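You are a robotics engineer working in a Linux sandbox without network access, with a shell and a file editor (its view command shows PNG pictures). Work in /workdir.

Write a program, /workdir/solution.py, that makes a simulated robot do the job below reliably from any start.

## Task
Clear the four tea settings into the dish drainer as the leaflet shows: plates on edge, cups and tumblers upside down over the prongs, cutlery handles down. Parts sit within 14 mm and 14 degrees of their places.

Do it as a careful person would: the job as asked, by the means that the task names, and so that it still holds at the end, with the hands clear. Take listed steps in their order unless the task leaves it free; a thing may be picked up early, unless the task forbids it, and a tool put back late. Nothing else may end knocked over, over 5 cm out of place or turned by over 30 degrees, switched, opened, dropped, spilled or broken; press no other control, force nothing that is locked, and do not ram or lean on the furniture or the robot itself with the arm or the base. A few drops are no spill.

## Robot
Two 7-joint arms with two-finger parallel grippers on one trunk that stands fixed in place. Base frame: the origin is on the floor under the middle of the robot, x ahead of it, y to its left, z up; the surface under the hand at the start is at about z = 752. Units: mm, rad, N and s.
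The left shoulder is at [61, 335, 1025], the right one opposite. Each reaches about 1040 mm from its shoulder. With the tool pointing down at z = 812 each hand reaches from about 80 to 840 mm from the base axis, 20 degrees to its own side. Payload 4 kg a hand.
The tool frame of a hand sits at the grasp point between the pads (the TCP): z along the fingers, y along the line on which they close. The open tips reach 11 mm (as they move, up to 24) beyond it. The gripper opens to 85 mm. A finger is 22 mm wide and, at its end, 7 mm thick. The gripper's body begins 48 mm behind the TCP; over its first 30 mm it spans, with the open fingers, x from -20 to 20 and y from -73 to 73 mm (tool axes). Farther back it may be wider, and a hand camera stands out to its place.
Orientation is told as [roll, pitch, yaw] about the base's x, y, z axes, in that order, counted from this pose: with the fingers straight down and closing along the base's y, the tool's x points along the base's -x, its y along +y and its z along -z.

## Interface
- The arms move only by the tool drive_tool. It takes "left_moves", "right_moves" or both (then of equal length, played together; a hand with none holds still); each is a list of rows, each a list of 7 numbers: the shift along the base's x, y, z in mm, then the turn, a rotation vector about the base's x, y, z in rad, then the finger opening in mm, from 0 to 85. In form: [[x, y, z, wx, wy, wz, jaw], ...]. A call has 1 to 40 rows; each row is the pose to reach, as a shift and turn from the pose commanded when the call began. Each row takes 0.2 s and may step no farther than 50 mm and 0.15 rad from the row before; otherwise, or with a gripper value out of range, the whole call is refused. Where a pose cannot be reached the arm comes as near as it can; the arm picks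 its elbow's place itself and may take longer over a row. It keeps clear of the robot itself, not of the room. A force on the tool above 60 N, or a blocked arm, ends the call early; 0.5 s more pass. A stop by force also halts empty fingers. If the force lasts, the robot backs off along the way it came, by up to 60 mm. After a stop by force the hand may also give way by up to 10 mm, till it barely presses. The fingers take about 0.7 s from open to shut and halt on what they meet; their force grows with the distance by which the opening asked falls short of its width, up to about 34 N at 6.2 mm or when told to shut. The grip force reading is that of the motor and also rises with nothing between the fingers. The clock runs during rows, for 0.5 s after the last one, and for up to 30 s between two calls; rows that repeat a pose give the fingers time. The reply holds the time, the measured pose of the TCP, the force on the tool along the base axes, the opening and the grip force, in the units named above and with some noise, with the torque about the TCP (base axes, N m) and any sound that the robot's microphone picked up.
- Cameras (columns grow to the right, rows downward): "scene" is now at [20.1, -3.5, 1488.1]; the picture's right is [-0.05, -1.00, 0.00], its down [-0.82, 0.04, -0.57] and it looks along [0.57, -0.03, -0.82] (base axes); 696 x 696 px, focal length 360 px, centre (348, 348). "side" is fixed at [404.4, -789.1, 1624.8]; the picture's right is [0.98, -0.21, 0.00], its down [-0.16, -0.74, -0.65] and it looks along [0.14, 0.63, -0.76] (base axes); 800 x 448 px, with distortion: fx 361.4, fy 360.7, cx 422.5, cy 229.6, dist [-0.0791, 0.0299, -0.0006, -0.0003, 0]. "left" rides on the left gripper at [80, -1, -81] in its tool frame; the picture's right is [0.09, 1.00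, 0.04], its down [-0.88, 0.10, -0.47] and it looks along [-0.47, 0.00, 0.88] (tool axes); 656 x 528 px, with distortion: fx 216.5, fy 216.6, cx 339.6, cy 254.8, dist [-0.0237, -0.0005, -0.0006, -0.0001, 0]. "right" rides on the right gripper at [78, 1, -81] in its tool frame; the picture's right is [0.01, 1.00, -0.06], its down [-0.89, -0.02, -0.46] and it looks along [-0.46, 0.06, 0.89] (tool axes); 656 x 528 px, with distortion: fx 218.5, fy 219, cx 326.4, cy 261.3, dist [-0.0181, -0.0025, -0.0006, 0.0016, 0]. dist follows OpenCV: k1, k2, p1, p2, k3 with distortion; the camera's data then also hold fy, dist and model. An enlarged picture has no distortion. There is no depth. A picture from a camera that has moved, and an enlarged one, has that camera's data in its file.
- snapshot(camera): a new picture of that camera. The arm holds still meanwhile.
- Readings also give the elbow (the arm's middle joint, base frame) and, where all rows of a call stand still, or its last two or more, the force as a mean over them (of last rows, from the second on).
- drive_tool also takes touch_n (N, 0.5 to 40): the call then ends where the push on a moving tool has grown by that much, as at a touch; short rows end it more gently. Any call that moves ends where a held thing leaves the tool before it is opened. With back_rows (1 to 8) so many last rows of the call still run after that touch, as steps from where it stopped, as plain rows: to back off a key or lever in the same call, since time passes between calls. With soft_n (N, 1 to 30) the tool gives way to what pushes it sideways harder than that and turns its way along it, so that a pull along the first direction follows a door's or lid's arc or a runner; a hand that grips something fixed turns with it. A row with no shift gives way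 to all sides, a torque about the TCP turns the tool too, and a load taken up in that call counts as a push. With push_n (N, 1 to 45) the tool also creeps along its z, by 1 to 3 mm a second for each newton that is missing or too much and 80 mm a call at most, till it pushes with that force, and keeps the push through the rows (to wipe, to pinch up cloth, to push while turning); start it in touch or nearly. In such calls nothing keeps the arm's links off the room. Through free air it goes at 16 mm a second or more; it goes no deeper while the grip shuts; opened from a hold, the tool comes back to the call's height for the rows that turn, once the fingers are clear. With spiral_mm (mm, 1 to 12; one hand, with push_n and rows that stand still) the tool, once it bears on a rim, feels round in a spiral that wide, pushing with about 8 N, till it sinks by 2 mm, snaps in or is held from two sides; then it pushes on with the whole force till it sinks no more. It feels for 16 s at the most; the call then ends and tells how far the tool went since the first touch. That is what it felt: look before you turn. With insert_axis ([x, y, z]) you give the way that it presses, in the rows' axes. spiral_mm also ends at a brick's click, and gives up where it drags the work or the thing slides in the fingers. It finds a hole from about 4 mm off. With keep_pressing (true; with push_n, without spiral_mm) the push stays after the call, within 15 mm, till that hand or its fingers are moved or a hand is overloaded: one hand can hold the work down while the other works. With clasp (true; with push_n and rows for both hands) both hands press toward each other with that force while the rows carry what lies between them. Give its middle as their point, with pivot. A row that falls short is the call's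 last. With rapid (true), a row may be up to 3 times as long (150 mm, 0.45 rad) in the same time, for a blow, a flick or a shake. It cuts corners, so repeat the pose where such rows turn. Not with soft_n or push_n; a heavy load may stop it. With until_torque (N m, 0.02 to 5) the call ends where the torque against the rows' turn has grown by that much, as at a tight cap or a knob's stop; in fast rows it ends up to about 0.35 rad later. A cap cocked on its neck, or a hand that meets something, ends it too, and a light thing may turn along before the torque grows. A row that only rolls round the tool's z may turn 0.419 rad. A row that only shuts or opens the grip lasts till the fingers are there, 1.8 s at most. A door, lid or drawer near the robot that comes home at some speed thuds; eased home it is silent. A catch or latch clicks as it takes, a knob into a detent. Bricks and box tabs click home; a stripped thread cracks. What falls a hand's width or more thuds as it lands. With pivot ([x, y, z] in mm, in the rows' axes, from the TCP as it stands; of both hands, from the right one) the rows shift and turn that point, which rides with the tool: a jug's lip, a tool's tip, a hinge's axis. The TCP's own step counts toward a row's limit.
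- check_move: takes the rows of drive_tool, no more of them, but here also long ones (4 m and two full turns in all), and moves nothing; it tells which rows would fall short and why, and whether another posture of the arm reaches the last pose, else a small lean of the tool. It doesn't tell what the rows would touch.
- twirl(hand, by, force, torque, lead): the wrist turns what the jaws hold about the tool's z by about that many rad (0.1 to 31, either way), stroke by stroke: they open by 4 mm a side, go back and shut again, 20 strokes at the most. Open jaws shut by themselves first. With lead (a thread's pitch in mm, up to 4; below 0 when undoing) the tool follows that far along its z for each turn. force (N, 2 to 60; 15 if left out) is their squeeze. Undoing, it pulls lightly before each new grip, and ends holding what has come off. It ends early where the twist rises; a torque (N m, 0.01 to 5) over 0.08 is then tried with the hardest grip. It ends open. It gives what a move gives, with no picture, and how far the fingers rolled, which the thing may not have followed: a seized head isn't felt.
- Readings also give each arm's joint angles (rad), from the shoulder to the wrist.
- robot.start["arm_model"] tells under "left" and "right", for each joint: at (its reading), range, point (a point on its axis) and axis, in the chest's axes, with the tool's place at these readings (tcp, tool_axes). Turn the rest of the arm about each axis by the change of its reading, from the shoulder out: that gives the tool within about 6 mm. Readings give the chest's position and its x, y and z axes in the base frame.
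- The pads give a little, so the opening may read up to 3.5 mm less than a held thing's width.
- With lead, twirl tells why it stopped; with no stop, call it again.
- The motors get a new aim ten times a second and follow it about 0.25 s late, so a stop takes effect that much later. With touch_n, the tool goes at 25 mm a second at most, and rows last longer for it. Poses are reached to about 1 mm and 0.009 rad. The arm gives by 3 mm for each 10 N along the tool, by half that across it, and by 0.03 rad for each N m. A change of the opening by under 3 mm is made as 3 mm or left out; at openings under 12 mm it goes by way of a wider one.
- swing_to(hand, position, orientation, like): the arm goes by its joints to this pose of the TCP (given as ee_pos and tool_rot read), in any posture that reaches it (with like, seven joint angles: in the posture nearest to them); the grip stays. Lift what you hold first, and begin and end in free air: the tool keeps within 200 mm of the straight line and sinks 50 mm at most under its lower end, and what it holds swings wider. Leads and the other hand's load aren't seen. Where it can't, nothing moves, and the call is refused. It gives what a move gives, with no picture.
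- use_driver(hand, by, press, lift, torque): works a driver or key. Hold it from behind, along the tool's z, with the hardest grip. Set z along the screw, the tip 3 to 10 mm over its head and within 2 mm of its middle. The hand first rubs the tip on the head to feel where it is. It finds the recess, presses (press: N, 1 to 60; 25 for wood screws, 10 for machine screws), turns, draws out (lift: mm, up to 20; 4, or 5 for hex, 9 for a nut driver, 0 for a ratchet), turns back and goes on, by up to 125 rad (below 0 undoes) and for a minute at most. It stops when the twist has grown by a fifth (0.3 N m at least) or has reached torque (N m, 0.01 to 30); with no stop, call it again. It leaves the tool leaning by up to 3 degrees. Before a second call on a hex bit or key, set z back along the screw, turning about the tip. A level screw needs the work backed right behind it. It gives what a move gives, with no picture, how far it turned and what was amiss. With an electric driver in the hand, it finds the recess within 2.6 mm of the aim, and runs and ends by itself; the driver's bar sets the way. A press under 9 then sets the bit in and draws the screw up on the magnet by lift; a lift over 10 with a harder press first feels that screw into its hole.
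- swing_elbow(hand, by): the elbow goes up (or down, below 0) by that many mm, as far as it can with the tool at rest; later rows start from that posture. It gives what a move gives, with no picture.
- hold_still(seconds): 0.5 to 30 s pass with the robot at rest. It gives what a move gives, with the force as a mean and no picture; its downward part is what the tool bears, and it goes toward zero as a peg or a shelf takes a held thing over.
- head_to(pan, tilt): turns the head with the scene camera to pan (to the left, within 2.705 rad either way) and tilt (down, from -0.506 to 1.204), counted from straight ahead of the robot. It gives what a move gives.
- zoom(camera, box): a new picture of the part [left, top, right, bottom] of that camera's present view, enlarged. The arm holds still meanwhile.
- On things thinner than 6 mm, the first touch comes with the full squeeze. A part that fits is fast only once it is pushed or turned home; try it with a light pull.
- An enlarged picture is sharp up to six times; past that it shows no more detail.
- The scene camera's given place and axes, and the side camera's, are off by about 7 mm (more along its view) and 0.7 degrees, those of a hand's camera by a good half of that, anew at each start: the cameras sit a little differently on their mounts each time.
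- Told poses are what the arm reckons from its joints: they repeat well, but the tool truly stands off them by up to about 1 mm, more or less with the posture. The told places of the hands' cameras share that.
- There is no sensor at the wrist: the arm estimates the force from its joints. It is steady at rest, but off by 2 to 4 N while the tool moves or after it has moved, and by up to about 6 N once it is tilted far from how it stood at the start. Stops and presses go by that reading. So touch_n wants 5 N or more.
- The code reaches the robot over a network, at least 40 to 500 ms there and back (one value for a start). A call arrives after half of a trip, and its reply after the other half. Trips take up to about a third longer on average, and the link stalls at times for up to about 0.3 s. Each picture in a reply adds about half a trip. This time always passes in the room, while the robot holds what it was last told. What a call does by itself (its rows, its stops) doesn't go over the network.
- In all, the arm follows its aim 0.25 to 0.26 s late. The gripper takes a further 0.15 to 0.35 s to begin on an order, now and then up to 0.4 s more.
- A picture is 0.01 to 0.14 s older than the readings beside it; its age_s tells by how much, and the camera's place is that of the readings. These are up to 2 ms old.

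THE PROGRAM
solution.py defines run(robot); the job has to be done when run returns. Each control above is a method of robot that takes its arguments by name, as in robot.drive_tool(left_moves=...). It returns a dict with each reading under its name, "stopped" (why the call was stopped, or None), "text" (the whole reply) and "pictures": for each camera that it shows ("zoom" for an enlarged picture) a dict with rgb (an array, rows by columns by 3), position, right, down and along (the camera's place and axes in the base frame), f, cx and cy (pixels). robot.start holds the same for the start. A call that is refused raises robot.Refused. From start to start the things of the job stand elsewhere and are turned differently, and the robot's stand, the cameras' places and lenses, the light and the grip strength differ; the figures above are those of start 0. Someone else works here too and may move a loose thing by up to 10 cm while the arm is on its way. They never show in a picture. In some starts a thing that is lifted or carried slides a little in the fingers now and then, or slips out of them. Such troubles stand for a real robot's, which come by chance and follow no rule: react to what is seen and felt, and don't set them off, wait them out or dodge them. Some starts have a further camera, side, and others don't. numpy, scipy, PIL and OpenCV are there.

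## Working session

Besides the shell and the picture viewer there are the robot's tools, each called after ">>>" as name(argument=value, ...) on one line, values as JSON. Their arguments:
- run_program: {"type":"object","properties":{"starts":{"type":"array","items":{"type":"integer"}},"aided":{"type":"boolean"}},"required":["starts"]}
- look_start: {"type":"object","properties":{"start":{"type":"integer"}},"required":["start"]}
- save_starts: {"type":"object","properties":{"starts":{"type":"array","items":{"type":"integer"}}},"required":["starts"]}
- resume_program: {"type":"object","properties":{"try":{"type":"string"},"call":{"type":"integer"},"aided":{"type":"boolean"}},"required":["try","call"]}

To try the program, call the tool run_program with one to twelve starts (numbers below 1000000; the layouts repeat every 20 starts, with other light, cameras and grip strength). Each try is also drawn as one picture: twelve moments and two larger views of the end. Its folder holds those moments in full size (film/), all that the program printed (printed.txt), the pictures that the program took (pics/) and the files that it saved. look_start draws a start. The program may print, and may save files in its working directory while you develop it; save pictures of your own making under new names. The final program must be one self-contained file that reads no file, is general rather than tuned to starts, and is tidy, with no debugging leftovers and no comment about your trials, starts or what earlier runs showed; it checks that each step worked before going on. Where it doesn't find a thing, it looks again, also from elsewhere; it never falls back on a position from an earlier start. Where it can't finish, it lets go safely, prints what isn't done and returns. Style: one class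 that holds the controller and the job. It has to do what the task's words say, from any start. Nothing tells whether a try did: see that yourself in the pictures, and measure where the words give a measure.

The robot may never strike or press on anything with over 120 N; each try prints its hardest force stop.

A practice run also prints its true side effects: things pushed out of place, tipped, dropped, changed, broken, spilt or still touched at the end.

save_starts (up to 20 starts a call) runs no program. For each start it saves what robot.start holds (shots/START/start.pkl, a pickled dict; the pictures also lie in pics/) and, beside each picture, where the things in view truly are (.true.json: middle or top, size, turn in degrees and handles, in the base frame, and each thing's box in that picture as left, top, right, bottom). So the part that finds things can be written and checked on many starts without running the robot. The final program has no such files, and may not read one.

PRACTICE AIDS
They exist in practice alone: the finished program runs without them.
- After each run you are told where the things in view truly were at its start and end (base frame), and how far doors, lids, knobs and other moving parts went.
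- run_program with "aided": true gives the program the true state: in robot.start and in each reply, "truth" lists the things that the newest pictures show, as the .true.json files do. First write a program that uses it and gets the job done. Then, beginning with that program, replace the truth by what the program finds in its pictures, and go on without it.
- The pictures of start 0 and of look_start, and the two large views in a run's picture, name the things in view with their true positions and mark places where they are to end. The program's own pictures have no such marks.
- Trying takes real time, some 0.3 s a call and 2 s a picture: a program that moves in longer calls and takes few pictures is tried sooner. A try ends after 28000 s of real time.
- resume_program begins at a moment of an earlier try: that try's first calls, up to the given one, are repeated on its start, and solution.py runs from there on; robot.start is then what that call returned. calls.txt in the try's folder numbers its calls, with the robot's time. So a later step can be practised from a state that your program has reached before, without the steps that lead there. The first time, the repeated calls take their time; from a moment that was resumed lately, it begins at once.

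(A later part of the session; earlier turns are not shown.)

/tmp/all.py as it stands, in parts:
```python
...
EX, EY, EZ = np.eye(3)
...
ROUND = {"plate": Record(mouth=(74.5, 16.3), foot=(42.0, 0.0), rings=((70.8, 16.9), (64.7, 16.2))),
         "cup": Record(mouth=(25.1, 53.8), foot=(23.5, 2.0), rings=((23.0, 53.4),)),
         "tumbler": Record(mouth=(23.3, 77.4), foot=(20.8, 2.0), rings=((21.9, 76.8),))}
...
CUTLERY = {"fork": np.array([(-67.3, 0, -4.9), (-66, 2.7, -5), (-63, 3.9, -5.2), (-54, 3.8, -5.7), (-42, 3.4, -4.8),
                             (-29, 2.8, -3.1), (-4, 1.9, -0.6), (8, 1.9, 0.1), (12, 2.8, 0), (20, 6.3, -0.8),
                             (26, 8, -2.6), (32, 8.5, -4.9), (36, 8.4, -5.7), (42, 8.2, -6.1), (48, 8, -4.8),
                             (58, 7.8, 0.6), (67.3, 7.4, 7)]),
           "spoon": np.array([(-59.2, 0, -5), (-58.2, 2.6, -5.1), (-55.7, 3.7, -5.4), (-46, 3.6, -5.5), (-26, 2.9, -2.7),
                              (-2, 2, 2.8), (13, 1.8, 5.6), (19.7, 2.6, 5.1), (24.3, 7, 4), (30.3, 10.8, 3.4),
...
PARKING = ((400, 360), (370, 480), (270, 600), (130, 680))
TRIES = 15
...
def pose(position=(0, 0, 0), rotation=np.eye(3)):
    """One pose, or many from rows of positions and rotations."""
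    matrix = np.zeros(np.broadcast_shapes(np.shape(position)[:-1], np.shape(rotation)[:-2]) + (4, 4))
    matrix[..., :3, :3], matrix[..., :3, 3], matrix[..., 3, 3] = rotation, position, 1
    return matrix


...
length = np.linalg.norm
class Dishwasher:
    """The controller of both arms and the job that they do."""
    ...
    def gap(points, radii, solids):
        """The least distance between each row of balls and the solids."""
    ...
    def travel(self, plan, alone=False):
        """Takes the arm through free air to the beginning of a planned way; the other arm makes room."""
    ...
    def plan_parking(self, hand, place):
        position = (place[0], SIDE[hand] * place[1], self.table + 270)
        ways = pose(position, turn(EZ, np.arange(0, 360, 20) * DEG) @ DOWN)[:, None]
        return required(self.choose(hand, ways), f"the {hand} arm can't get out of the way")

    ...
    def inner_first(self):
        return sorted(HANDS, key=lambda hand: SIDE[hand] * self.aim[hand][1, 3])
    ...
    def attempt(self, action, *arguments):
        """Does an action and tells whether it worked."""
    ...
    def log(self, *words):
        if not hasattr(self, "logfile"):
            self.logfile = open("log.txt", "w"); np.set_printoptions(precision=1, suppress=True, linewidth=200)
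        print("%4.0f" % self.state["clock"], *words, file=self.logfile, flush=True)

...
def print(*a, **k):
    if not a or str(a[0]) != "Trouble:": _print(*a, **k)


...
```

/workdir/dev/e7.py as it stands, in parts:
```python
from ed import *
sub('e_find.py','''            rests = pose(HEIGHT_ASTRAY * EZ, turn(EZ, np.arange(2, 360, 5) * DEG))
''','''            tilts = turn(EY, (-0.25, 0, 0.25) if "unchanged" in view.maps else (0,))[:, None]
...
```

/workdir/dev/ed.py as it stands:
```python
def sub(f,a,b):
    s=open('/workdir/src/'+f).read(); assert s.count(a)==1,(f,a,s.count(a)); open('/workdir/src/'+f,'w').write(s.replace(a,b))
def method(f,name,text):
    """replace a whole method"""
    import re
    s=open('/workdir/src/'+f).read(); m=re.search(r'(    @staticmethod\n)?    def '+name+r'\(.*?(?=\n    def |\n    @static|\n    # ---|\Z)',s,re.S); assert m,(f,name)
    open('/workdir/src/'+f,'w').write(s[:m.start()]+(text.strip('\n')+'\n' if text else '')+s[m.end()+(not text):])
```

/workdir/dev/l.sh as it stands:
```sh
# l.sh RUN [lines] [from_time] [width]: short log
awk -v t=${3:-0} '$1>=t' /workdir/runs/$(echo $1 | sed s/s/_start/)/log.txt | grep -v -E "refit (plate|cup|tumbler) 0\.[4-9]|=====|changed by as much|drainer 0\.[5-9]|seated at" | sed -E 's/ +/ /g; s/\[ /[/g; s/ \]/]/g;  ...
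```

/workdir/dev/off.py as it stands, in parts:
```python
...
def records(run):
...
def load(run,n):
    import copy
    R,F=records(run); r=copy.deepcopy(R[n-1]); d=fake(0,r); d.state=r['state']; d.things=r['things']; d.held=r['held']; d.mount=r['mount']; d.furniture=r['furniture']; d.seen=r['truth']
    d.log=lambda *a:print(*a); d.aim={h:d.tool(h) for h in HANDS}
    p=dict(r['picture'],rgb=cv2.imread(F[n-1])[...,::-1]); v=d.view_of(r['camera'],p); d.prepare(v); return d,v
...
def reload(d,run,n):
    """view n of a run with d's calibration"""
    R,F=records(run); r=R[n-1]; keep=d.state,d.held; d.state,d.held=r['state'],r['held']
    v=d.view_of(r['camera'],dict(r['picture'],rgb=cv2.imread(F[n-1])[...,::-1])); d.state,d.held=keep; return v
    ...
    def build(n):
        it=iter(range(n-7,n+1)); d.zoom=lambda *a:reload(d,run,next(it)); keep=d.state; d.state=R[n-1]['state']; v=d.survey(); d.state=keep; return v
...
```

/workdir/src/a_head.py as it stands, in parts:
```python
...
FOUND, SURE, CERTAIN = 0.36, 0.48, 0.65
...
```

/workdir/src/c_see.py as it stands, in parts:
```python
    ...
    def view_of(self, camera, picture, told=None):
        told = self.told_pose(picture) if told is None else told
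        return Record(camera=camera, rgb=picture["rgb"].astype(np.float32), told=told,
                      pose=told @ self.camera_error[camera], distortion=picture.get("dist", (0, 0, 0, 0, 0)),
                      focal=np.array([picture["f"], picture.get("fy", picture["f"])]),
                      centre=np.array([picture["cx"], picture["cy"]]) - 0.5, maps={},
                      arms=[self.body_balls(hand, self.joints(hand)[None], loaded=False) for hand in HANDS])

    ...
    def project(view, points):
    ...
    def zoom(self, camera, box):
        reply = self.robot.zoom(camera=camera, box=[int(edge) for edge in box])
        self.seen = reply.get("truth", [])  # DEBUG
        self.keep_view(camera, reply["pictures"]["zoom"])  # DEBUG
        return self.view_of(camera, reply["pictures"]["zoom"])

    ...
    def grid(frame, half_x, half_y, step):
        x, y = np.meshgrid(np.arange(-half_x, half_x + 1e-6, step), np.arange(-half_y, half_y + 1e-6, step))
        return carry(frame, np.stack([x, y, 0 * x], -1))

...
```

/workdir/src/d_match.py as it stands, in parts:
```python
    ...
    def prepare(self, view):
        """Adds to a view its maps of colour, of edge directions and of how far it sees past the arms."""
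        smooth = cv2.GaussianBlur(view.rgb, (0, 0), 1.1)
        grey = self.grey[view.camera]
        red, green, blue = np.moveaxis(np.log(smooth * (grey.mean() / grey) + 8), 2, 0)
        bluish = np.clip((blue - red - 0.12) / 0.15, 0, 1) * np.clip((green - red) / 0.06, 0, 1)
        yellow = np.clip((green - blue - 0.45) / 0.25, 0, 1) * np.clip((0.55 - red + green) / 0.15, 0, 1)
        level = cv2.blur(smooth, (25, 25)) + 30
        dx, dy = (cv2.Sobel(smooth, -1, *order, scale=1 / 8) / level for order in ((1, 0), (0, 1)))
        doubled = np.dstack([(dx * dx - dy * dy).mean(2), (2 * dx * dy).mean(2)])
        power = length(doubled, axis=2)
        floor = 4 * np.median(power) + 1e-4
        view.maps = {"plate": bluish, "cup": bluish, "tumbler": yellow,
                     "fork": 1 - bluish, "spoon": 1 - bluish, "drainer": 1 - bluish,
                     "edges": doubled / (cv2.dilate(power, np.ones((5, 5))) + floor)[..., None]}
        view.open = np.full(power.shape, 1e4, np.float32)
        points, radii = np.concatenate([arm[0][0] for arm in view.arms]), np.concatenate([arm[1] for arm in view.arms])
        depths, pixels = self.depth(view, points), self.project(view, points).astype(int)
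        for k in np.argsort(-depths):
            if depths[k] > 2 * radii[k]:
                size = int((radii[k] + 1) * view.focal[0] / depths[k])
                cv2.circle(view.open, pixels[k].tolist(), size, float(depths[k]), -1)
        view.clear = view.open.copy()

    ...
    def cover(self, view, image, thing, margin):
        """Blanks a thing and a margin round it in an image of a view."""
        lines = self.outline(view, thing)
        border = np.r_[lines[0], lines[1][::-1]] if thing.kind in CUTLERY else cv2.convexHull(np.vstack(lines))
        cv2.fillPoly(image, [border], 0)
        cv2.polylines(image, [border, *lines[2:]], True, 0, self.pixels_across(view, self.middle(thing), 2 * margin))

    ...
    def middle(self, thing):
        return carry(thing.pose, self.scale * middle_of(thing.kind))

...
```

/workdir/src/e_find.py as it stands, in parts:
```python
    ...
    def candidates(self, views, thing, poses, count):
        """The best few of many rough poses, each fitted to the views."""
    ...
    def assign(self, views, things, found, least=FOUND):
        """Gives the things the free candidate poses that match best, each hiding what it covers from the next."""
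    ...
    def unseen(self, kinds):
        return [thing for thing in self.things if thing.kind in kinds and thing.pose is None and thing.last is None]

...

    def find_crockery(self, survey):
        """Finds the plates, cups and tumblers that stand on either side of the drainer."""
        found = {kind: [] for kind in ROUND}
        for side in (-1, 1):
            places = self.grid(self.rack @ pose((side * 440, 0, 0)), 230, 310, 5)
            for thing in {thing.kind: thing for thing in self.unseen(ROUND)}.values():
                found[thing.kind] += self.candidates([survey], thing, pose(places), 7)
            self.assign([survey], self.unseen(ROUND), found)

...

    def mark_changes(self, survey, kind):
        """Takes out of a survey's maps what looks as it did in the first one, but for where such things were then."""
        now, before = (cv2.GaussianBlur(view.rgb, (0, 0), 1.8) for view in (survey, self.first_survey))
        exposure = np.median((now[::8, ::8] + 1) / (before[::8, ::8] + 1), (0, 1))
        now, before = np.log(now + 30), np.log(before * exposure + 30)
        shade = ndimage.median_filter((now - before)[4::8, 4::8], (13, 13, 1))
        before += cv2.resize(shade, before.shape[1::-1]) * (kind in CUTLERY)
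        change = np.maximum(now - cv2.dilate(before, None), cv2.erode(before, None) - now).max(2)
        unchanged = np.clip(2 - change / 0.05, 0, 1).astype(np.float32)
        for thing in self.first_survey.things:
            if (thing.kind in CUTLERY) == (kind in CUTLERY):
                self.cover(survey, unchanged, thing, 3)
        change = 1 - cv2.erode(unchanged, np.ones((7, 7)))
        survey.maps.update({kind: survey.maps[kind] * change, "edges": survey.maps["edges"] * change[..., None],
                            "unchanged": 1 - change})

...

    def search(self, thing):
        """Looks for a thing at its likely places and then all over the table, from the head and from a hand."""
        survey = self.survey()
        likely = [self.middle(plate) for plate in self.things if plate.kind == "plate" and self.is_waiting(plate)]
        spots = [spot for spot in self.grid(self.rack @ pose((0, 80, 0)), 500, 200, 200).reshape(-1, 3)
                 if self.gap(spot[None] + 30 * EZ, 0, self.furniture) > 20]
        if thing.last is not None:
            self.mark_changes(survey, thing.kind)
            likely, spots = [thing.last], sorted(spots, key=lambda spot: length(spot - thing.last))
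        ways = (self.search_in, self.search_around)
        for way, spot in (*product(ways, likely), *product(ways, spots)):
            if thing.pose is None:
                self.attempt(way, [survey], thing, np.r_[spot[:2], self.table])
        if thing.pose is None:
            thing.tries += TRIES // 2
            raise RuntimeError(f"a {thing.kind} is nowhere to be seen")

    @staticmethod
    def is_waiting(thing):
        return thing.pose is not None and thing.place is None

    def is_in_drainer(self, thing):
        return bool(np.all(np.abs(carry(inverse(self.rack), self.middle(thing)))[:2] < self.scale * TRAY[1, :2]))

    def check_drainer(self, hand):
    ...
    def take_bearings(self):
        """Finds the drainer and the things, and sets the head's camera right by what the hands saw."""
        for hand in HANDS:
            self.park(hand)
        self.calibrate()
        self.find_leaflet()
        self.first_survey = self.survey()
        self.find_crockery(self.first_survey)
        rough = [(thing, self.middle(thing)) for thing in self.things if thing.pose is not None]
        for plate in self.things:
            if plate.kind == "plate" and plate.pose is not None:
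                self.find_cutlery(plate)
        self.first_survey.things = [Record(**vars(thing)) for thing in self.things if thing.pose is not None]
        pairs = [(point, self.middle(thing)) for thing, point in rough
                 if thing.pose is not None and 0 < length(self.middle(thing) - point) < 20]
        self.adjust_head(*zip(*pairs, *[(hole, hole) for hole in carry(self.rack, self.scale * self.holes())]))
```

```bash
cd /workdir; sh dev/l.sh 029s68 40 170 150; echo; sh dev/l.sh 029s68 36 1005 150; echo;  sh dev/l.sh 029s68 30 1215 150
```

```text
 170 v36 refit fork 0.72 [671. 415. 764.] y-28 t2 | err [-0.1 1.9 -0.1] y-28 t9 [-0.8 -0.8 8.2] d [-1.7 1.7 0. 0. 0. 0.1]
 170 v36 refit spoon 0.76 [652. 375. 762.] y152 t2 | err [0. 0.8 0.3] y152 t4 [-1.3 -2.6 2.] d [0.6 -0.1 0. 0. 0. 0.6]
 170 pick left handle cost 0.6 z [0. -0. -1.] jaw 19
 174 v37 refit fork 0.63 [672. 416. 764.] y-30 t2 | err [0.7 3. -0.1] y-28 t9 [0.3 1.1 8.2] d [0.8 1. 0. 0. 0. -2.3]
 174 v37 refit spoon 0.75 [652. 375. 762.] y152 t2 | err [0.2 1. 0.3] y152 t4 [-1.3 -2.5 2.] d [0.2 0.2 0. 0. 0. 0.1]
 178 gripped 5.6 want 6.0 
 180 short: left stopped in row 3 (left hand): the held thing left the tool; the commanded pose is now the measured one [0.3 -0.1 -1.3 0. 0. 0.] [-0.2
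 182 TROUBLE a spoon slipped out of the left hand
 193 SEARCH spoon 45 [70.8 66.1 72.8 49.5 53.2 70.6 51.5 42.8]
 208 v48 refit fork 0.61 [670. 415. 764.] y-29 t2 | err [-0.5 1.8 -0.1] y-28 t9 [-0.7 -0.6 8.2] d [-1.2 -1.1 0. 0. -0. 2.]
 208 examined 48 [677.5 366. 757.7] [67.5 42.9 57.2 37.1]
 208 v48 found spoon 0.67 [672. 365. 761.] y151 t11 | err [-0.6 0.1 0.9] y151 t10 [0.2 0.4 0.3]
 216 v49 refit fork 0.72 [671. 415. 764.] y-28 t2 | err [-0.2 1.9 -0.1] y-28 t9 [-0.8 -0.8 8.2] d [0.3 0.1 0. -0. 0. 0.3]
 216 v49 refit spoon 0.74 [673. 365. 761.] y151 t11 | err [0. -0.2 0.9] y151 t10 [0.2 0.4 0.3] d [0.6 -0.3 0. -0. -0. -0.]
 216 pick left handle cost 1.4 z [0.2 -0.1 -1.] jaw 19
 220 v50 refit fork 0.58 [672. 416. 764.] y-30 t2 | err [0.6 2.5 -0.1] y-28 t9 [0.3 1.1 8.2] d [0.8 0.6 0. -0. -0. -2.2]
 220 v50 refit spoon 0.73 [673. 365. 761.] y151 t11 | err [-0.2 -0.3 0.9] y151 t10 [0.3 0.6 0.3] d [-0.2 -0. 0. -0. -0. 0.3]
 224 gripped 5.3 want 6.0 
 226 meet cost 5.2 [-288. 27. 173.]
 243 v53 FIT spoon 0.54 [598. 425. 892.] y-91 t27 | err [-0.3 0.4 -0.] y-91 t29 [0.6 1.5 2.8] d [-0.1 -0.5 -0.5 0.8 0.4 -0.5] 0 0.53 0.45 0.60
 250 taken 24.1 want 24.1 
 253 place right 2 cost 1.1 z [-0. 0.3 -1.]
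 258 v55 FIT spoon 0.63 [476. 174. 883.] y146 t90 | err [0.2 -0.1 1.1] y102 t92 [0.6 3.2 -0.1] d [0.7 -0.5 2. -0.2 -0.7 0.5] 0 0.69 0.47
 266 touched 0.8081080999187407 
 274 v58 FIT spoon 0.50 [475. 175. 811.] y92 t94 | err [0.2 -0.6 -0.9] y90 t96 [0.1 2.4 -0.2] d [-0. -0.1 -1.3 -0.9 -0.1 -0.3] 0 0.50 0.46
 274 SEAT spoon 2 [-1.1 -0. -0.5] [-0.1 -4.3 -0.7]
 281 v59 refit fork 0.76 [488. -262. 764.] y174 t2 | err [1.8 -0.4 -0.1] y175 t9 [0.3 0.2 8.] d [0.2 -0.4 0. 0. 0. 0.1]
 281 v59 refit spoon 0.84 [488. -221. 762.] y179 t2 | err [-0.2 -0.4 0.3] y179 t2 [-0. -0.7 2.] d [0.3 -0.4 0. 0. 0. -0.]
 281 pick right handle cost 0.4 z [0. -0. -1.] jaw 19
 284 v60 refit spoon 0.79 [488. -222. 762.] y179 t2 | err [0.2 -0.6 0.3] y179 t2 [-0. -0.6 2.] d [0.4 -0.2 0. 0. 0. 0.2]
 288 gripped 6.4 want 6.0 
 290 meet cost 2.9 [286. 33. 171.]
 304 v63 FIT spoon 0.57 [641. -243. 892.] y90 t20 | err [-0. -1.5 -1.1] y90 t20 [0.1 -0.3 0.9] d [0.3 0.6 -0.9 -0.5 0.2 -0.] 0 0.42 0.59 0.66
 310 taken 24.1 want 24.1 
 312 place left 0 cost 1.6 z [-0. -0. -1.]
 321 v65 FIT spoon 0.50 [468. 261. 882.] y-102 t90 | err [0.1 -0.6 -0.4] y68 t91 [0.1 3.9 -0.1] d [0.1 0.3 0.6 0.5 -0.5 0.2] 0 0.48 0.52
 329 touched -0.5068713230912181 
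 336 v68 FIT spoon 0.51 [468. 262. 812.] y95 t96 | err [-0.6 -1.4 -0.5] y86 t96 [3.9 0.8 -0.2] d [-0.3 -0.7 0.4 -2.4 -0.8 -5.8] 0 0.45 0.55
 336 SEAT spoon 0 [-0. -1.3 -0.1] [0.4 -5.9 -5.9]
 342 v69 refit fork 0.63 [703. -191. 764.] y9 t2 d [-0.2 0.4 0. -0. -0. 0.1]

1012 gripped 50.1 want 50.6 [1.1, -3.0, 0.5]
1014 short: right stopped in row 3 (right hand): the held thing left the tool; the commanded pose is now the measured one [-0.1 -0.1 -0.5 0. 0. -0.] [
1017 TROUBLE a cup slipped out of the right hand
1026 SEARCH cup 200 [71.4 37.2 39.4 26.7 31.5 27.5 71.4 25.2]
1043 examined 203 [497.6 -374.5 769.5] [73.9 41.9]
1043 v203 found cup 0.74 [507. -377. 770.] y-12 t0 | err [0.4 0. 1.3] y-13 t0 
1051 pick right mouth cost 0.4 z [0. -0. -1.] jaw 71 [0.3 0.5 0.6 1.8 -0.3 0.9 -0.1]
1058 gripped 50.7 want 50.6 [1.1, -1.8, 0.3]
1061 meet cost 4.8 [312. 31. 265.] [-0.7 1.3 -0.8 1.1 -0.7 1.5 1.] [-0.2 1.4 -1.2 1.2 -0.7 0.7 -1.1]
1076 v208 FIT cup 0.70 [649. -243. 1015.] y3 t87 | err [1.1 -1.7 -0.4] y1 t89 d [0.5 -0.2 -0.3 -2.7 0.2 0.1] 0 0.00 0.00 0.00
1084 taken 49.6 want 49.4 [-2.4, 0.7, -0.9] [1.5, -1.4, -1.0]
1087 place left 2 cost 0.9 z [-0. 0. -1.] [0.4 1. -0.5 0.9 0.4 1.4 -1.7]
1093 v210 FIT cup 0.59 [565. -60. 825.] y-87 t180 | err [0.4 0.3 -1.3] y-86 t178 d [-0.1 0.5 -0.1 0.2 0.3 -0.3] 0 0.00 0.00
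1100 touched -0.22948248339889687 [-0.7, -0.6, 2.0]
1107 v213 FIT cup 0.70 [565. -60. 779.] y-86 t178 | err [0.2 -0.4 -0.6] y-85 t180 d [-1. 0.1 0.3 1.6 0.2 -0.] 0 0.00 0.00
1107 SEAT cup 2 [-0.1 -1. 0.3] [-0.1 1.6 0.]
1114 pick right mouth cost 0.2 z [0. 0. -1.] jaw 71 [-0.1 0.7 -0.2 1.4 0.1 1.1 -0.1]
1122 gripped 50.7 want 50.6 [0.4, -1.7, 0.4]
1124 meet cost 5.1 [314. 31. 310.] [-0.8 1.6 -1.1 1.1 -0.7 1.5 -1.6] [-0. 1. -0.9 1. -0.3 0.8 -1.3]
1139 v218 FIT cup 0.64 [643. -248. 1050.] y-60 t116 | err [0.2 -1.8 -0.8] y-56 t115 d [-0.2 -0.3 -1.3 1.3 0.2 -0.6] 0 0.00 0.00 0.00
1146 taken 49.6 want 49.4 [-2.8, 0.4, 1.1] [1.0, -2.4, -2.0]
1149 place left 3 cost 0.8 z [-0. -0. -1.] [0.4 0.9 -0.6 1.2 0.5 1.2 -1.9]
1154 v220 FIT cup 0.59 [499. -65. 825.] y-84 t178 | err [0.1 -0.9 -0.8] y-85 t178 d [-0.9 -0.6 0.4 1.4 -1.8 2.5] 0 0.00 0.00
1161 touched 0.5293973143512858 [1.7, -1.0, 0.6]
1168 v223 FIT cup 0.66 [499. -64. 780.] y-89 t178 | err [0.4 -0.1 0.4] y-87 t180 d [0.2 0.7 0.8 -0.5 -2.1 -2.5] 0 0.00 0.00
1168 SEAT cup 3 [-0.6 0.2 0.8] [2. -0.7 -2.5]
1175 pick left mouth cost 0.0 z [0. 0. -1.] jaw 67 [-0.6 0.5 -0.2 1.7 0.1 1. -1.5]
1183 gripped 45.9 want 47.0 [-0.3, -1.0, -0.6]
1186 meet cost 7.0 [-285. -61. 266.] [-1.3 1.5 -1.2 1.3 -0.3 1.6 -2.3] [0.2 1.2 -0.9 1.5 -2. 0.8 -0.8]
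1202 v228 FIT tumbler 0.81 [510. 405. 1008.] y1 t95 | err [-0.4 -0.4 0.2] y13 t95 d [0.4 -0.3 -0. -0. -0. 0.5] 0 0.72 0.84 0.92
1208 taken 43.1 want 44.0 [0.0, -3.4, -1.6] [-1.5, 1.1, -1.2]
1211 place right 0 cost 1.7 z [0.1 0.2 -1.] [0.6 1. 0.3 0.6 -0.5 1.3 -2.4]
1220 short: right stopped in row 39 (right hand): the held thing left the tool; the commanded pose is now the measured one [24.5 63.4 -11. -0. -0.1 0.
1222 TROUBLE a tumbler slipped out of the right hand
1234 SEARCH tumbler 236 [85. 85.2 85. 37.5 37.2 85. 70.7 85.2]
1250 examined 239 [564. -258.6 764.9] [83.6 64.1]

1220 short: right stopped in row 39 (right hand): the held thing left the tool; the commanded pose is now the measured one [24.5 63.4 -11. -0. -0.1 0.
1222 TROUBLE a tumbler slipped out of the right hand
1234 SEARCH tumbler 236 [85. 85.2 85. 37.5 37.2 85. 70.7 85.2]
1250 examined 239 [564. -258.6 764.9] [83.6 64.1]
1250 v239 found tumbler 0.84 [564. -258. 766.] y81 t88 | err [-0.5 -0.6 0.6] y-7 t88 
1256 pick left mouth cost 0.1 z [0. 0. -1.] jaw 67 [-0.6 0.8 -0.6 1.1 0.4 1.3 -0.7]
1264 gripped 46.8 want 47.0 [-0.6, -0.8, -1.1]
1266 meet cost 6.2 [-285. -61. 265.] [-1.3 1.4 -1.2 1.3 -0.3 1.5 -1.8] [0.4 1. -0.5 1.6 -2.2 0.9 1.4]
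1284 v244 FIT tumbler 0.78 [510. 404. 1008.] y12 t89 | err [-0.3 0.4 0.] y-172 t90 d [0.5 -0.2 0.5 1. 0.1 0.5] 0 0.60 0.92 0.97
1290 taken 42.3 want 44.0 [2.1, -1.9, -0.5] [-1.6, 0.0, -2.0]
1293 place right 0 cost 1.6 z [0.1 0.2 -1.] [0.5 1. 0.3 0.6 -0.5 1.4 0.9]
1305 v246 FIT tumbler 0.71 [693. 51. 844.] y-7 t179 | err [-0.6 -0.2 1.] y-86 t178 d [1.1 2.5 -5.9 1.3 -0.2 -0.2] 0 0.57 0.81
1312 touched 1.4610407264134437 [1.0, -1.1, 1.1]
1324 v249 FIT tumbler 0.81 [693. 48. 792.] y-6 t180 | err [0.3 0.2 0.5] y-86 t180 d [0.9 -0.1 0.4 0.2 0.3 -0.] 0 0.74 0.89
1324 SEAT tumbler 0 [0.2 0.9 0.4] [-0.3 0.2 -0.]
1331 pick right mouth cost 3.3 z [0. 0. -1.] jaw 67 [0.1 0.7 -0.2 1.5 0.1 1. 1.2]
1339 gripped 46.5 want 47.0 [1.4, -1.1, 0.0]
1341 meet cost 3.8 [310. 32. 175.] [-0.3 0.9 -0.1 1.2 -0.7 1.3 -1.] [0.2 1.1 -0.9 0.9 0.1 0.9 -0.5]
1361 v254 FIT tumbler 0.86 [641. -242. 893.] y89 t135 | err [-0.1 0.3 -0.3] y-148 t134 d [-0.5 0.8 0.2 0. -1.5 0.2] 0 0.80 0.87 0.93
1368 taken 43.1 want 44.0 [-2.1, 0.4, -0.1] [0.1, -3.2, -0.8]
1371 place left 1 cost 0.5 z [-0. 0. -1.] [0.2 1. -0.9 0.8 0.8 1.6 -0.3]
1376 v256 FIT tumbler 0.81 [626. 44. 850.] y63 t180 | err [-0.4 -0.2 0.7] y-160 t180 d [-0.1 -0.1 -0.1 -0.3 -0.2 0.1] 0 0.64 0.95
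1383 touched 0.48830322011326643 [-0.2, -1.0, 0.1]
1391 v259 FIT tumbler 0.88 [626. 44. 792.] y64 t180 | err [0.1 0.4 0.9] y-160 t180 d [-0.2 0.4 0.7 -0. 0.2 -0.] 0 0.68 1.06
1391 SEAT tumbler 1 [-0.4 -0.2 0.7] [-0.2 0. -0.]
1397 pick right mouth cost 0.2 z [0. 0. -1.] jaw 67 [-0.1 0.8 -0.1 1.1 0.1 1.3 -1.]
1405 gripped 46.5 want 47.0 [1.9, -1.6, 0.1]
1407 meet cost 4.6 [299. 32. 265.] [-0.7 1.3 -0.8 1. -0.7 1.5 -1.1] [-0.2 1.4 -1.2 1.2 -0.7 0.7 1.5]
1423 v264 FIT tumbler 0.79 [641. -243. 1008.] y0 t90 | err [0.4 -0.6 -0.4] y2 t90 d [0.1 0.5 0.2 -0.2 -0.1 0.3] 0 0.71 0.79 0.90
1430 taken 42.8 want 44.0 [-1.2, 2.3, 0.6] [1.4, -1.5, -1.3]
```

```bash
cd /workdir/dev; export OMP_NUM_THREADS=1 OPENBLAS_NUM_THREADS=1; python3 - <<'E'
import glob,cv2,json
print({(cv2.imread(f).shape,round(json.load(open(f[:-4]+'.json'))['f'])) for f in [sorted(glob.glob(r+'/pics/*_scene.png'))[0] for r in glob.glob('/workdir/runs/029*')]})
E
cat > e1.py <<'E'
from ed import *
method('c_see.py','survey','''
    def survey(self, gain):
        """A view of the whole table from the head, pieced together and so many times enlarged, with the arms aside."""
        for hand in self.inner_first():
            self.travel(self.aside.setdefault(hand, self.plan_parking(hand, PARKING[1])))
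        view = self.view_of("scene", self.lens["scene"])
        height, width = view.rgb.shape[:2]
        side, top = width // gain, height // 2 - width // 4
        view.focal, view.centre = gain * view.focal, gain * (view.centre - (0, top))
        view.rgb, view.distortion = np.zeros((side * gain ** 2 // 2, side * gain ** 2, 3), np.uint8), ()
        for x, y in product(side * np.arange(gain), top + side * np.arange(gain // 2)):
            self.paste(self.zoom("scene", (x, y, x + side, y + side)), view)
        return view
''')
method('c_see.py','paste','''
    @staticmethod
    def paste(part, whole):
        gain = whole.focal / part.focal
        cv2.warpAffine(part.rgb.astype(np.uint8), np.c_[np.diag(gain), whole.centre - gain * part.centre],
                       whole.rgb.shape[1::-1], whole.rgb, borderMode=cv2.BORDER_TRANSPARENT)
''')
sub('d_match.py','smooth = cv2.GaussianBlur(view.rgb, (0, 0), 1.1)','smooth = cv2.GaussianBlur(view.rgb.astype(np.float32), (0, 0), 1.1)')
sub('d_match.py','''        view.maps = {"plate": bluish, "cup": bluish, "tumbler": yellow,
                     "fork": 1 - bluish, "spoon": 1 - bluish, "drainer": 1 - bluish,
''','''        view.maps = {"plate": bluish, "cup": bluish, "tumbler": yellow,
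                     **dict.fromkeys(("fork", "spoon", "drainer"), 1 - bluish),
''')
method('e_find.py','find_crockery','''
    def find_crockery(self):
        """Finds the plates, cups and tumblers that stand on either side of the drainer."""
        views, found = [self.survey(2)], {kind: [] for kind in ROUND}
        for side, thing in product((-1, 1), {thing.kind: thing for thing in self.unseen(ROUND)}.values()):
            places = self.grid(self.rack @ pose((side * 440, 0, 0)), 230, 310, 5)
            found[thing.kind] += self.candidates(views, thing, pose(places), 7)
        self.assign(views, self.unseen(ROUND), found)
''')
method('e_find.py','mark_changes','''
    def excerpt(self, survey, spot, thing):
        """The part of a survey round a spot, made ready for the search for a thing."""
        size = 2 * survey.rgb.shape[0] // 3
        corner = np.clip(self.project(survey, spot) - size / 2, 0, np.subtract(survey.rgb.shape[1::-1], size))
        left, top = corner.astype(int)
        part = np.s_[top:top + size, left:left + size]
        view = Record(**dict(vars(survey), rgb=survey.rgb[part], centre=survey.centre - (left, top)))
        self.prepare(view)
        if thing.last is not None:
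            self.mark_changes(view, self.first_survey.rgb[part], thing.kind)
        return view

    def mark_changes(self, view, before, kind):
        """Takes out of a view's maps what looks as it did at first, but for where such things were then."""
        now, before = (cv2.GaussianBlur(rgb.astype(np.float32), (0, 0), 1.8) for rgb in (view.rgb, before))
        exposure = np.median((now[::8, ::8] + 1) / (before[::8, ::8] + 1), (0, 1))
        now, before = np.log(now + 30), np.log(before * exposure + 30)
        shade = ndimage.median_filter((now - before)[4::8, 4::8], (13, 13, 1))
        before += cv2.resize(shade, before.shape[1::-1]) * (kind in CUTLERY)
        change = np.maximum(now - cv2.dilate(before, None), cv2.erode(before, None) - now).max(2)
        unchanged = np.clip(2 - change / 0.05, 0, 1).astype(np.float32)
        for thing in self.first_survey.things:
            if (thing.kind in CUTLERY) == (kind in CUTLERY):
                self.cover(view, unchanged, thing, 3)
        change = 1 - cv2.erode(unchanged, np.ones((7, 7)))
        view.maps.update({kind: view.maps[kind] * change, "edges": view.maps["edges"] * change[..., None],
                          "unchanged": 1 - change})
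''')
method('e_find.py','search','''
    def search(self, thing):
        """Looks for a thing at its likely places and then all over the table, from the head and from a hand."""
        survey = self.survey(4)
        likely = [self.middle(plate) for plate in self.things if plate.kind == "plate" and self.is_waiting(plate)]
        spots = [spot for spot in self.grid(self.rack @ pose((0, 80, 0)), 500, 200, 200).reshape(-1, 3)
                 if self.gap(spot[None] + 30 * EZ, 0, self.furniture) > 20]
        if thing.last is not None:
            likely, spots = [thing.last], sorted(spots, key=lambda spot: length(spot - thing.last))
        ways = (self.search_in, self.search_around)
        for way, spot in (*product(ways, likely), *product(ways, spots)):
            spot = np.r_[spot[:2], self.table]
            self.attempt(way, [self.excerpt(survey, spot, thing)], thing, spot)
            if thing.pose is not None:
                return
        thing.tries += TRIES // 2
        if thing.kind in ROUND:
            thing.last = None
        raise RuntimeError(f"a {thing.kind} is nowhere to be seen")
''')
sub('e_find.py','''        self.first_survey = self.survey()
        self.find_crockery(self.first_survey)
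''','''        self.first_survey = self.survey(4)
        self.find_crockery()
''')
E
PYTHONPATH=. python3 e1.py
cat > t31.py <<'E'
# crockery finding on halved surveys of batch 029
from off import *
import json
for run in sorted(g.split('/')[-1] for g in glob.glob('/workdir/runs/029*')):
    R,F=records(run); k=next(r['n'] for r in R[1:] if r['camera']=='scene')+7
    d,_=load(run,k); d.travel=lambda *a,**k:None; d.plan_parking=lambda *a:0
    J=json.load(open(sorted(glob.glob(f'/workdir/runs/{run}/pics/*_scene.json'))[1])); d.lens['scene']=dict(J,rgb=np.zeros((696,696,3),np.uint8))
    it=iter(range(k-7,k+1)); d.zoom=lambda *a:reload(d,run,next(it)); v=d.survey(4)
    v.rgb=cv2.resize(v.rgb,None,fx=.5,fy=.5,interpolation=cv2.INTER_AREA); v.focal=v.focal/2; v.centre=(v.centre+.5)/2-.5
    d.survey=lambda g:v; out=[]; d.report=lambda w,t,s:out.append((t.kind,s,t.pose))
    d.things+= [Record(**vars(t)) for t in d.things[8::4]]
    t0=time.time(); d.find_crockery(); T=R[k+8]['things']
    print(run[-2:],'%.0fs'%(time.time()-t0),' '.join('%s%.0f/%.0f'%(k_[0],100*s,min(length(t.pose[:3,3]-p[:3,3]) for t in T if t.kind==k_ and t.pose is not None)) for k_,s,p in sorted(out,key=lambda o:(o[0],-o[1]))))
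E
python3 -W ignore t31.py
```

```text
{((696, 696, 3), 335), ((696, 696, 3), 289), ((696, 696, 3), 279), ((696, 696, 3), 263), ((696, 696, 3), 286), ((696, 696, 3), 324), ((696, 696, 3), 330), ((696, 696, 3), 320), ((696, 696, 3), 349), ((696, 696, 3), 310), ((696, 696, 3), 342), ((696, 696, 3), 303)}Traceback (most recent call last):
  File "/workdir/dev/t31.py", line 12, in <module>
    t0=time.time(); d.find_crockery(); T=R[k+8]['things']
                                         ~^^^^^
IndexError: list index out of range
```

```bash
cd /workdir/dev; export OMP_NUM_THREADS=1 OPENBLAS_NUM_THREADS=1; sed -i "s/T=R\[k+8\]\['things'\]/T=R[min(k+8,len(R)-1)]['things']/" t31.py; python3 -W ignore t31.py
```

```text
65 4s c65/1 c59/1 c57/1 c56/1 p77/0 p73/2 p69/2 p69/2 t70/1 t70/2 t69/1 t69/1
66 4s c55/1 c53/2 c51/2 c50/1 p74/2 p72/1 p70/1 p65/4 t73/2 t73/1 t69/2 t68/2
67 4s c60/2 c57/3 c52/1 c43/2 p76/4 p69/0 p67/1 p64/4 t75/2 t72/3 t70/1 t68/1
68 4s c56/2 c50/1 c50/2 c39/1 p75/2 p73/2 p69/1 p67/1 t72/0 t71/2 t70/1 t58/2
69 4s c58/1 c54/3 c53/1 c51/2 p80/0 p76/6 p73/1 p70/5 t72/1 t71/1 t70/1 t69/2
80 4s c58/3 c57/1 c57/3 c53/1 p73/2 p71/1 p69/1 p65/2 t69/1 t69/0 t62/1 t57/1
81 4s c54/1 c53/1 c52/1 c41/1 p80/1 p74/2 p71/2 p65/4 t70/1 t69/0 t63/2 t63/1
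82 4s c64/1 c61/2 c56/1 c43/3 p80/2 p78/3 p77/1 p75/2 t71/1 t70/1 t69/0 t68/1
83 4s c62/0 c58/1 c57/1 c47/2 p67/2 p66/2 p64/2 p60/2 t70/1 t67/1 t65/2 t63/1
84 4s c66/2 c56/1 c54/3 c46/3 p74/3 p73/3 p71/3 p69/2 t71/2 t70/2 t68/1 t63/2
85 4s c58/1 c54/3 c50/0 c49/3 p74/3 p68/3 p68/3 p66/4 t69/1 t68/1 t66/1 t64/4
86 4s c52/0 c52/1 c48/1 c46/1 p74/0 p70/4 p68/0 p66/3 t72/1 t70/1 t69/1 t65/1
```

```bash
cd /workdir/dev; export OMP_NUM_THREADS=1 OPENBLAS_NUM_THREADS=1; PYTHONPATH=. python3 -c "
from ed import *
sub('e_find.py','self.assign(views, self.unseen(ROUND), found)','self.assign(views, self.unseen(ROUND), found, HINTED)')
sub('a_head.py','FOUND, SURE, CERTAIN = 0.36, 0.48, 0.65','HINTED, FOUND, SURE = 0.25, 0.36, 0.48')
sub('e_find.py','promise.max() > 0.25','promise.max() > HINTED')
"; python3 -W ignore t31.py | sed -E 's/[cpt][5-9][0-9]\/[0-9] ?//g'
```

```text
65 4s 
66 4s 
67 4s c43/2 
68 4s c39/1 
69 4s 
80 4s 
81 4s c41/1 
82 5s c43/3 t26/187
83 4s c47/2 
84 4s c46/3 
85 4s c49/3 
86 4s c48/1 c46/1 
```

```bash
cd /workdir/dev; export OMP_NUM_THREADS=1 OPENBLAS_NUM_THREADS=1; python3 - <<'E'
s=open('t30.py').read()
s=s.replace("print(*a) if 'found' in a or 'SEARCH' in a else 0","print(*a) if a[0] in ('SEARCH','  examined') else 0")
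s=s.replace("return d.survey()","return Dishwasher.survey(d,4)")
s=s.replace("ph('crockery',lambda:d.find_crockery(d.first_survey))","""v=build(k); v.rgb=cv2.resize(v.rgb,None,fx=.5,fy=.5,interpolation=cv2.INTER_AREA); v.focal=v.focal/2; v.centre=(v.centre+.5)/2-.5
d.survey=lambda g:v; ph('crockery',lambda:d.find_crockery()); del d.survey, v""")
open('t30.py','w').write(s)
E
python3 -W ignore t30.py 2>&1| cut -c1-110
```

```text
base [90, 43]
recs [107, 59]
survey [11, 18] [175, 114] 0.2
crockery [69, 107] [255, 199] 5.2
cutlery [11, 60] [255, 199] 2.5
cutlery [11, 60] [255, 199] 2.5
cutlery [11, 60] [255, 199] 2.5
cutlery [11, 60] [255, 199] 2.3
plan spoon [12, 16] [257, 200] 1.5
plan fork [13, 17] [257, 201] 1.5
plan plate [13, 15] [258, 201] 0.4
plan cup [14, 17] [258, 201] 0.9
plan tumbler [15, 18] [259, 202] 1.3
Traceback (most recent call last):
  File "/tmp/all.py", line 1806, in attempt
    action(*arguments)
    ~~~~~~^^^^^^^^^^^^
  File "/tmp/all.py", line 1242, in search_in
    self.log("SEARCH", kind, self.nview, promise * 100)  # DEBUG
                             ^^^^^^^^^^
AttributeError: 'Dishwasher' object has no attribute 'nview'. Did you mean: 'review'?

During handling of the above exception, another exception occurred:

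Traceback (most recent call last):
  File "/workdir/dev/t30.py", line 28, in <module>
    ph('search',lambda:d.search(t))
    ~~^^^^^^^^^^^^^^^^^^^^^^^^^^^^^
  File "/workdir/dev/t30.py", line 14, in ph
    tracemalloc.reset_peak(); t=time.time(); r=f(); print(name,[x>>20 for x in tracemalloc.get_traced_memory()
                                               ~^^
  File "/workdir/dev/t30.py", line 28, in <lambda>
    ph('search',lambda:d.search(t))
                       ~~~~~~~~^^^
  File "/tmp/all.py", line 1271, in search
    self.attempt(way, [self.excerpt(survey, spot, thing)], thing, spot)
    ~~~~~~~~~~~~^^^^^^^^^^^^^^^^^^^^^^^^^^^^^^^^^^^^^^^^^^^^^^^^^^^^^^^
  File "/tmp/all.py", line 1807, in attempt
    except (RuntimeError, self.robot.Refused) as trouble:
                          ^^^^^^^^^^^^^^^^^^
AttributeError: 'types.SimpleNamespace' object has no attribute 'Refused'
```

```bash
cd /workdir/dev; export OMP_NUM_THREADS=1 OPENBLAS_NUM_THREADS=1; sed -i 's/^tracemalloc.start()/d.nview=0; tracemalloc.start()/' t30.py; python3 -W ignore t30.py 2>&1| cut -c1-110 | tail -4
```

```text
plan tumbler [15, 18] [259, 202] 1.4
SEARCH spoon 0 [69.72 66.06 69.58 51.08 71.53 48.04 66.06 40.3 ]
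  examined 0 [676.02 365.23 757.7 ] [67.27 43.61 53.02 34.47]
search [15, 201] [360, 237] 8.9
```

```bash
cd /workdir; grep -h " rack " runs/029_*/log.txt; grep "short:" runs/029_*/log.txt | grep -v "changed by as much" | cut -c1-200 | sed -E 's/ +/ /g'; python3 - <<'E'
import re,glob,numpy as np,collections
S=collections.defaultdict(list)
for f in glob.glob('runs/029_*/log.txt'):
    L=open(f).read().split('\n')
    for i,l in enumerate(L):
        m=re.search(r'FIT (\w+) ([\d.]+).*err \[(.*?)\]',l)
        if m:
            nxt=' '.join(L[i+1:i+2]); ph='seat' if 'SEAT' in nxt else 'over' if 'drainer' in nxt else 'meet'
            e=np.array(m[3].split(),float); S[m[1],ph].append((float(m[2]),np.linalg.norm(e),f[14:16]+':'+l.split()[1]))
for k in sorted(S):
    a=S[k]; print(k,len(a),'score min %.2f med %.2f'%(min(x[0] for x in a),np.median([x[0] for x in a])),min(a)[2],'err med %.1f max %.1f'%(np.median([x[1] for x in a]),max(x[1] for x in a)),max(a,key=lambda x:x[1])[2])
E
```

```text
 110 rack [513.9 -94.4 742.3] 0.977 misfit 0.43 19
  84 rack [657.2 -58.9 755.4] 0.983 misfit 0.50 20
  96 rack [589.5  89.5 742.7] 0.996 misfit 0.36 18
  94 rack [477.7 -71.5 753.4] 1.005 misfit 0.66 15
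  84 rack [556.1 -53.5 752.4] 0.971 misfit 0.47 18
  92 rack [503.8   1.8 744.2] 0.981 misfit 0.38 16
  95 rack [545.4 -59.1 745.3] 1.016 misfit 0.58 19
 106 rack [601.1  -9.6 752.1] 0.964 misfit 0.34 20
  91 rack [545.2   9.4 750.3] 1.019 misfit 0.51 19
  94 rack [541.6  34.4 761.6] 0.977 misfit 0.52 18
runs/029_start68/log.txt: 180 short: left stopped in row 3 (left hand): the held thing left the tool; the commanded pose is now the measured one [ 0.3 -0.1 -1.3 0. 0. 0. ] [-0.2 0.8 -0.2 1.2
runs/029_start68/log.txt:1014 short: right stopped in row 3 (right hand): the held thing left the tool; the commanded pose is now the measured one [-0.1 -0.1 -0.5 0. 0. -0. ] [-0.2 0.5 -0.2 1
runs/029_start68/log.txt:1220 short: right stopped in row 39 (right hand): the held thing left the tool; the commanded pose is now the measured one [ 24.5 63.4 -11. -0. -0.1 0.1] [ 0.1 0.8 
runs/029_start83/log.txt: 121 short: left stopped in row 2 (left hand): the held thing left the tool; the commanded pose is now the measured one [ 0.4 -0.2 57.2 0. 0. -0. ] [ 0.1 0.7 -0. 1.5
('cup', 'meet') 18 score min 0.64 med 0.71 68:v218 err med 1.2 max 2.1 68:v208
('cup', 'over') 18 score min 0.36 med 0.59 66:v194 err med 1.2 max 1.9 84:v187
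('cup', 'seat') 36 score min 0.54 med 0.64 66:v253 err med 1.4 max 3.1 69:v242
('fork', 'meet') 18 score min 0.46 med 0.54 84:v90 err med 1.3 max 2.4 84:v90
('fork', 'over') 18 score min 0.46 med 0.61 84:v92 err med 2.0 max 7.3 85:v82
('fork', 'seat') 72 score min 0.46 med 0.62 66:v273 err med 2.0 max 44.5 69:v106
('plate', 'over') 18 score min 0.66 med 0.80 68:v152 err med 2.2 max 5.6 69:v140
('plate', 'seat') 48 score min 0.58 med 0.77 68:v155 err med 2.2 max 49.0 69:v158
('spoon', 'meet') 18 score min 0.46 med 0.54 84:v50 err med 1.0 max 1.9 68:v63
('spoon', 'over') 18 score min 0.43 med 0.56 66:v52 err med 1.3 max 3.0 82:v42
('spoon', 'seat') 72 score min 0.40 med 0.56 68:v309 err med 2.1 max 44.4 69:v266
('tumbler', 'meet') 19 score min 0.69 med 0.81 84:v216 err med 0.7 max 1.7 69:v213
('tumbler', 'over') 18 score min 0.71 med 0.85 68:v246 err med 1.2 max 2.1 85:v214
('tumbler', 'seat') 36 score min 0.79 med 0.91 85:v251 err med 1.1 max 2.5 69:v252
```

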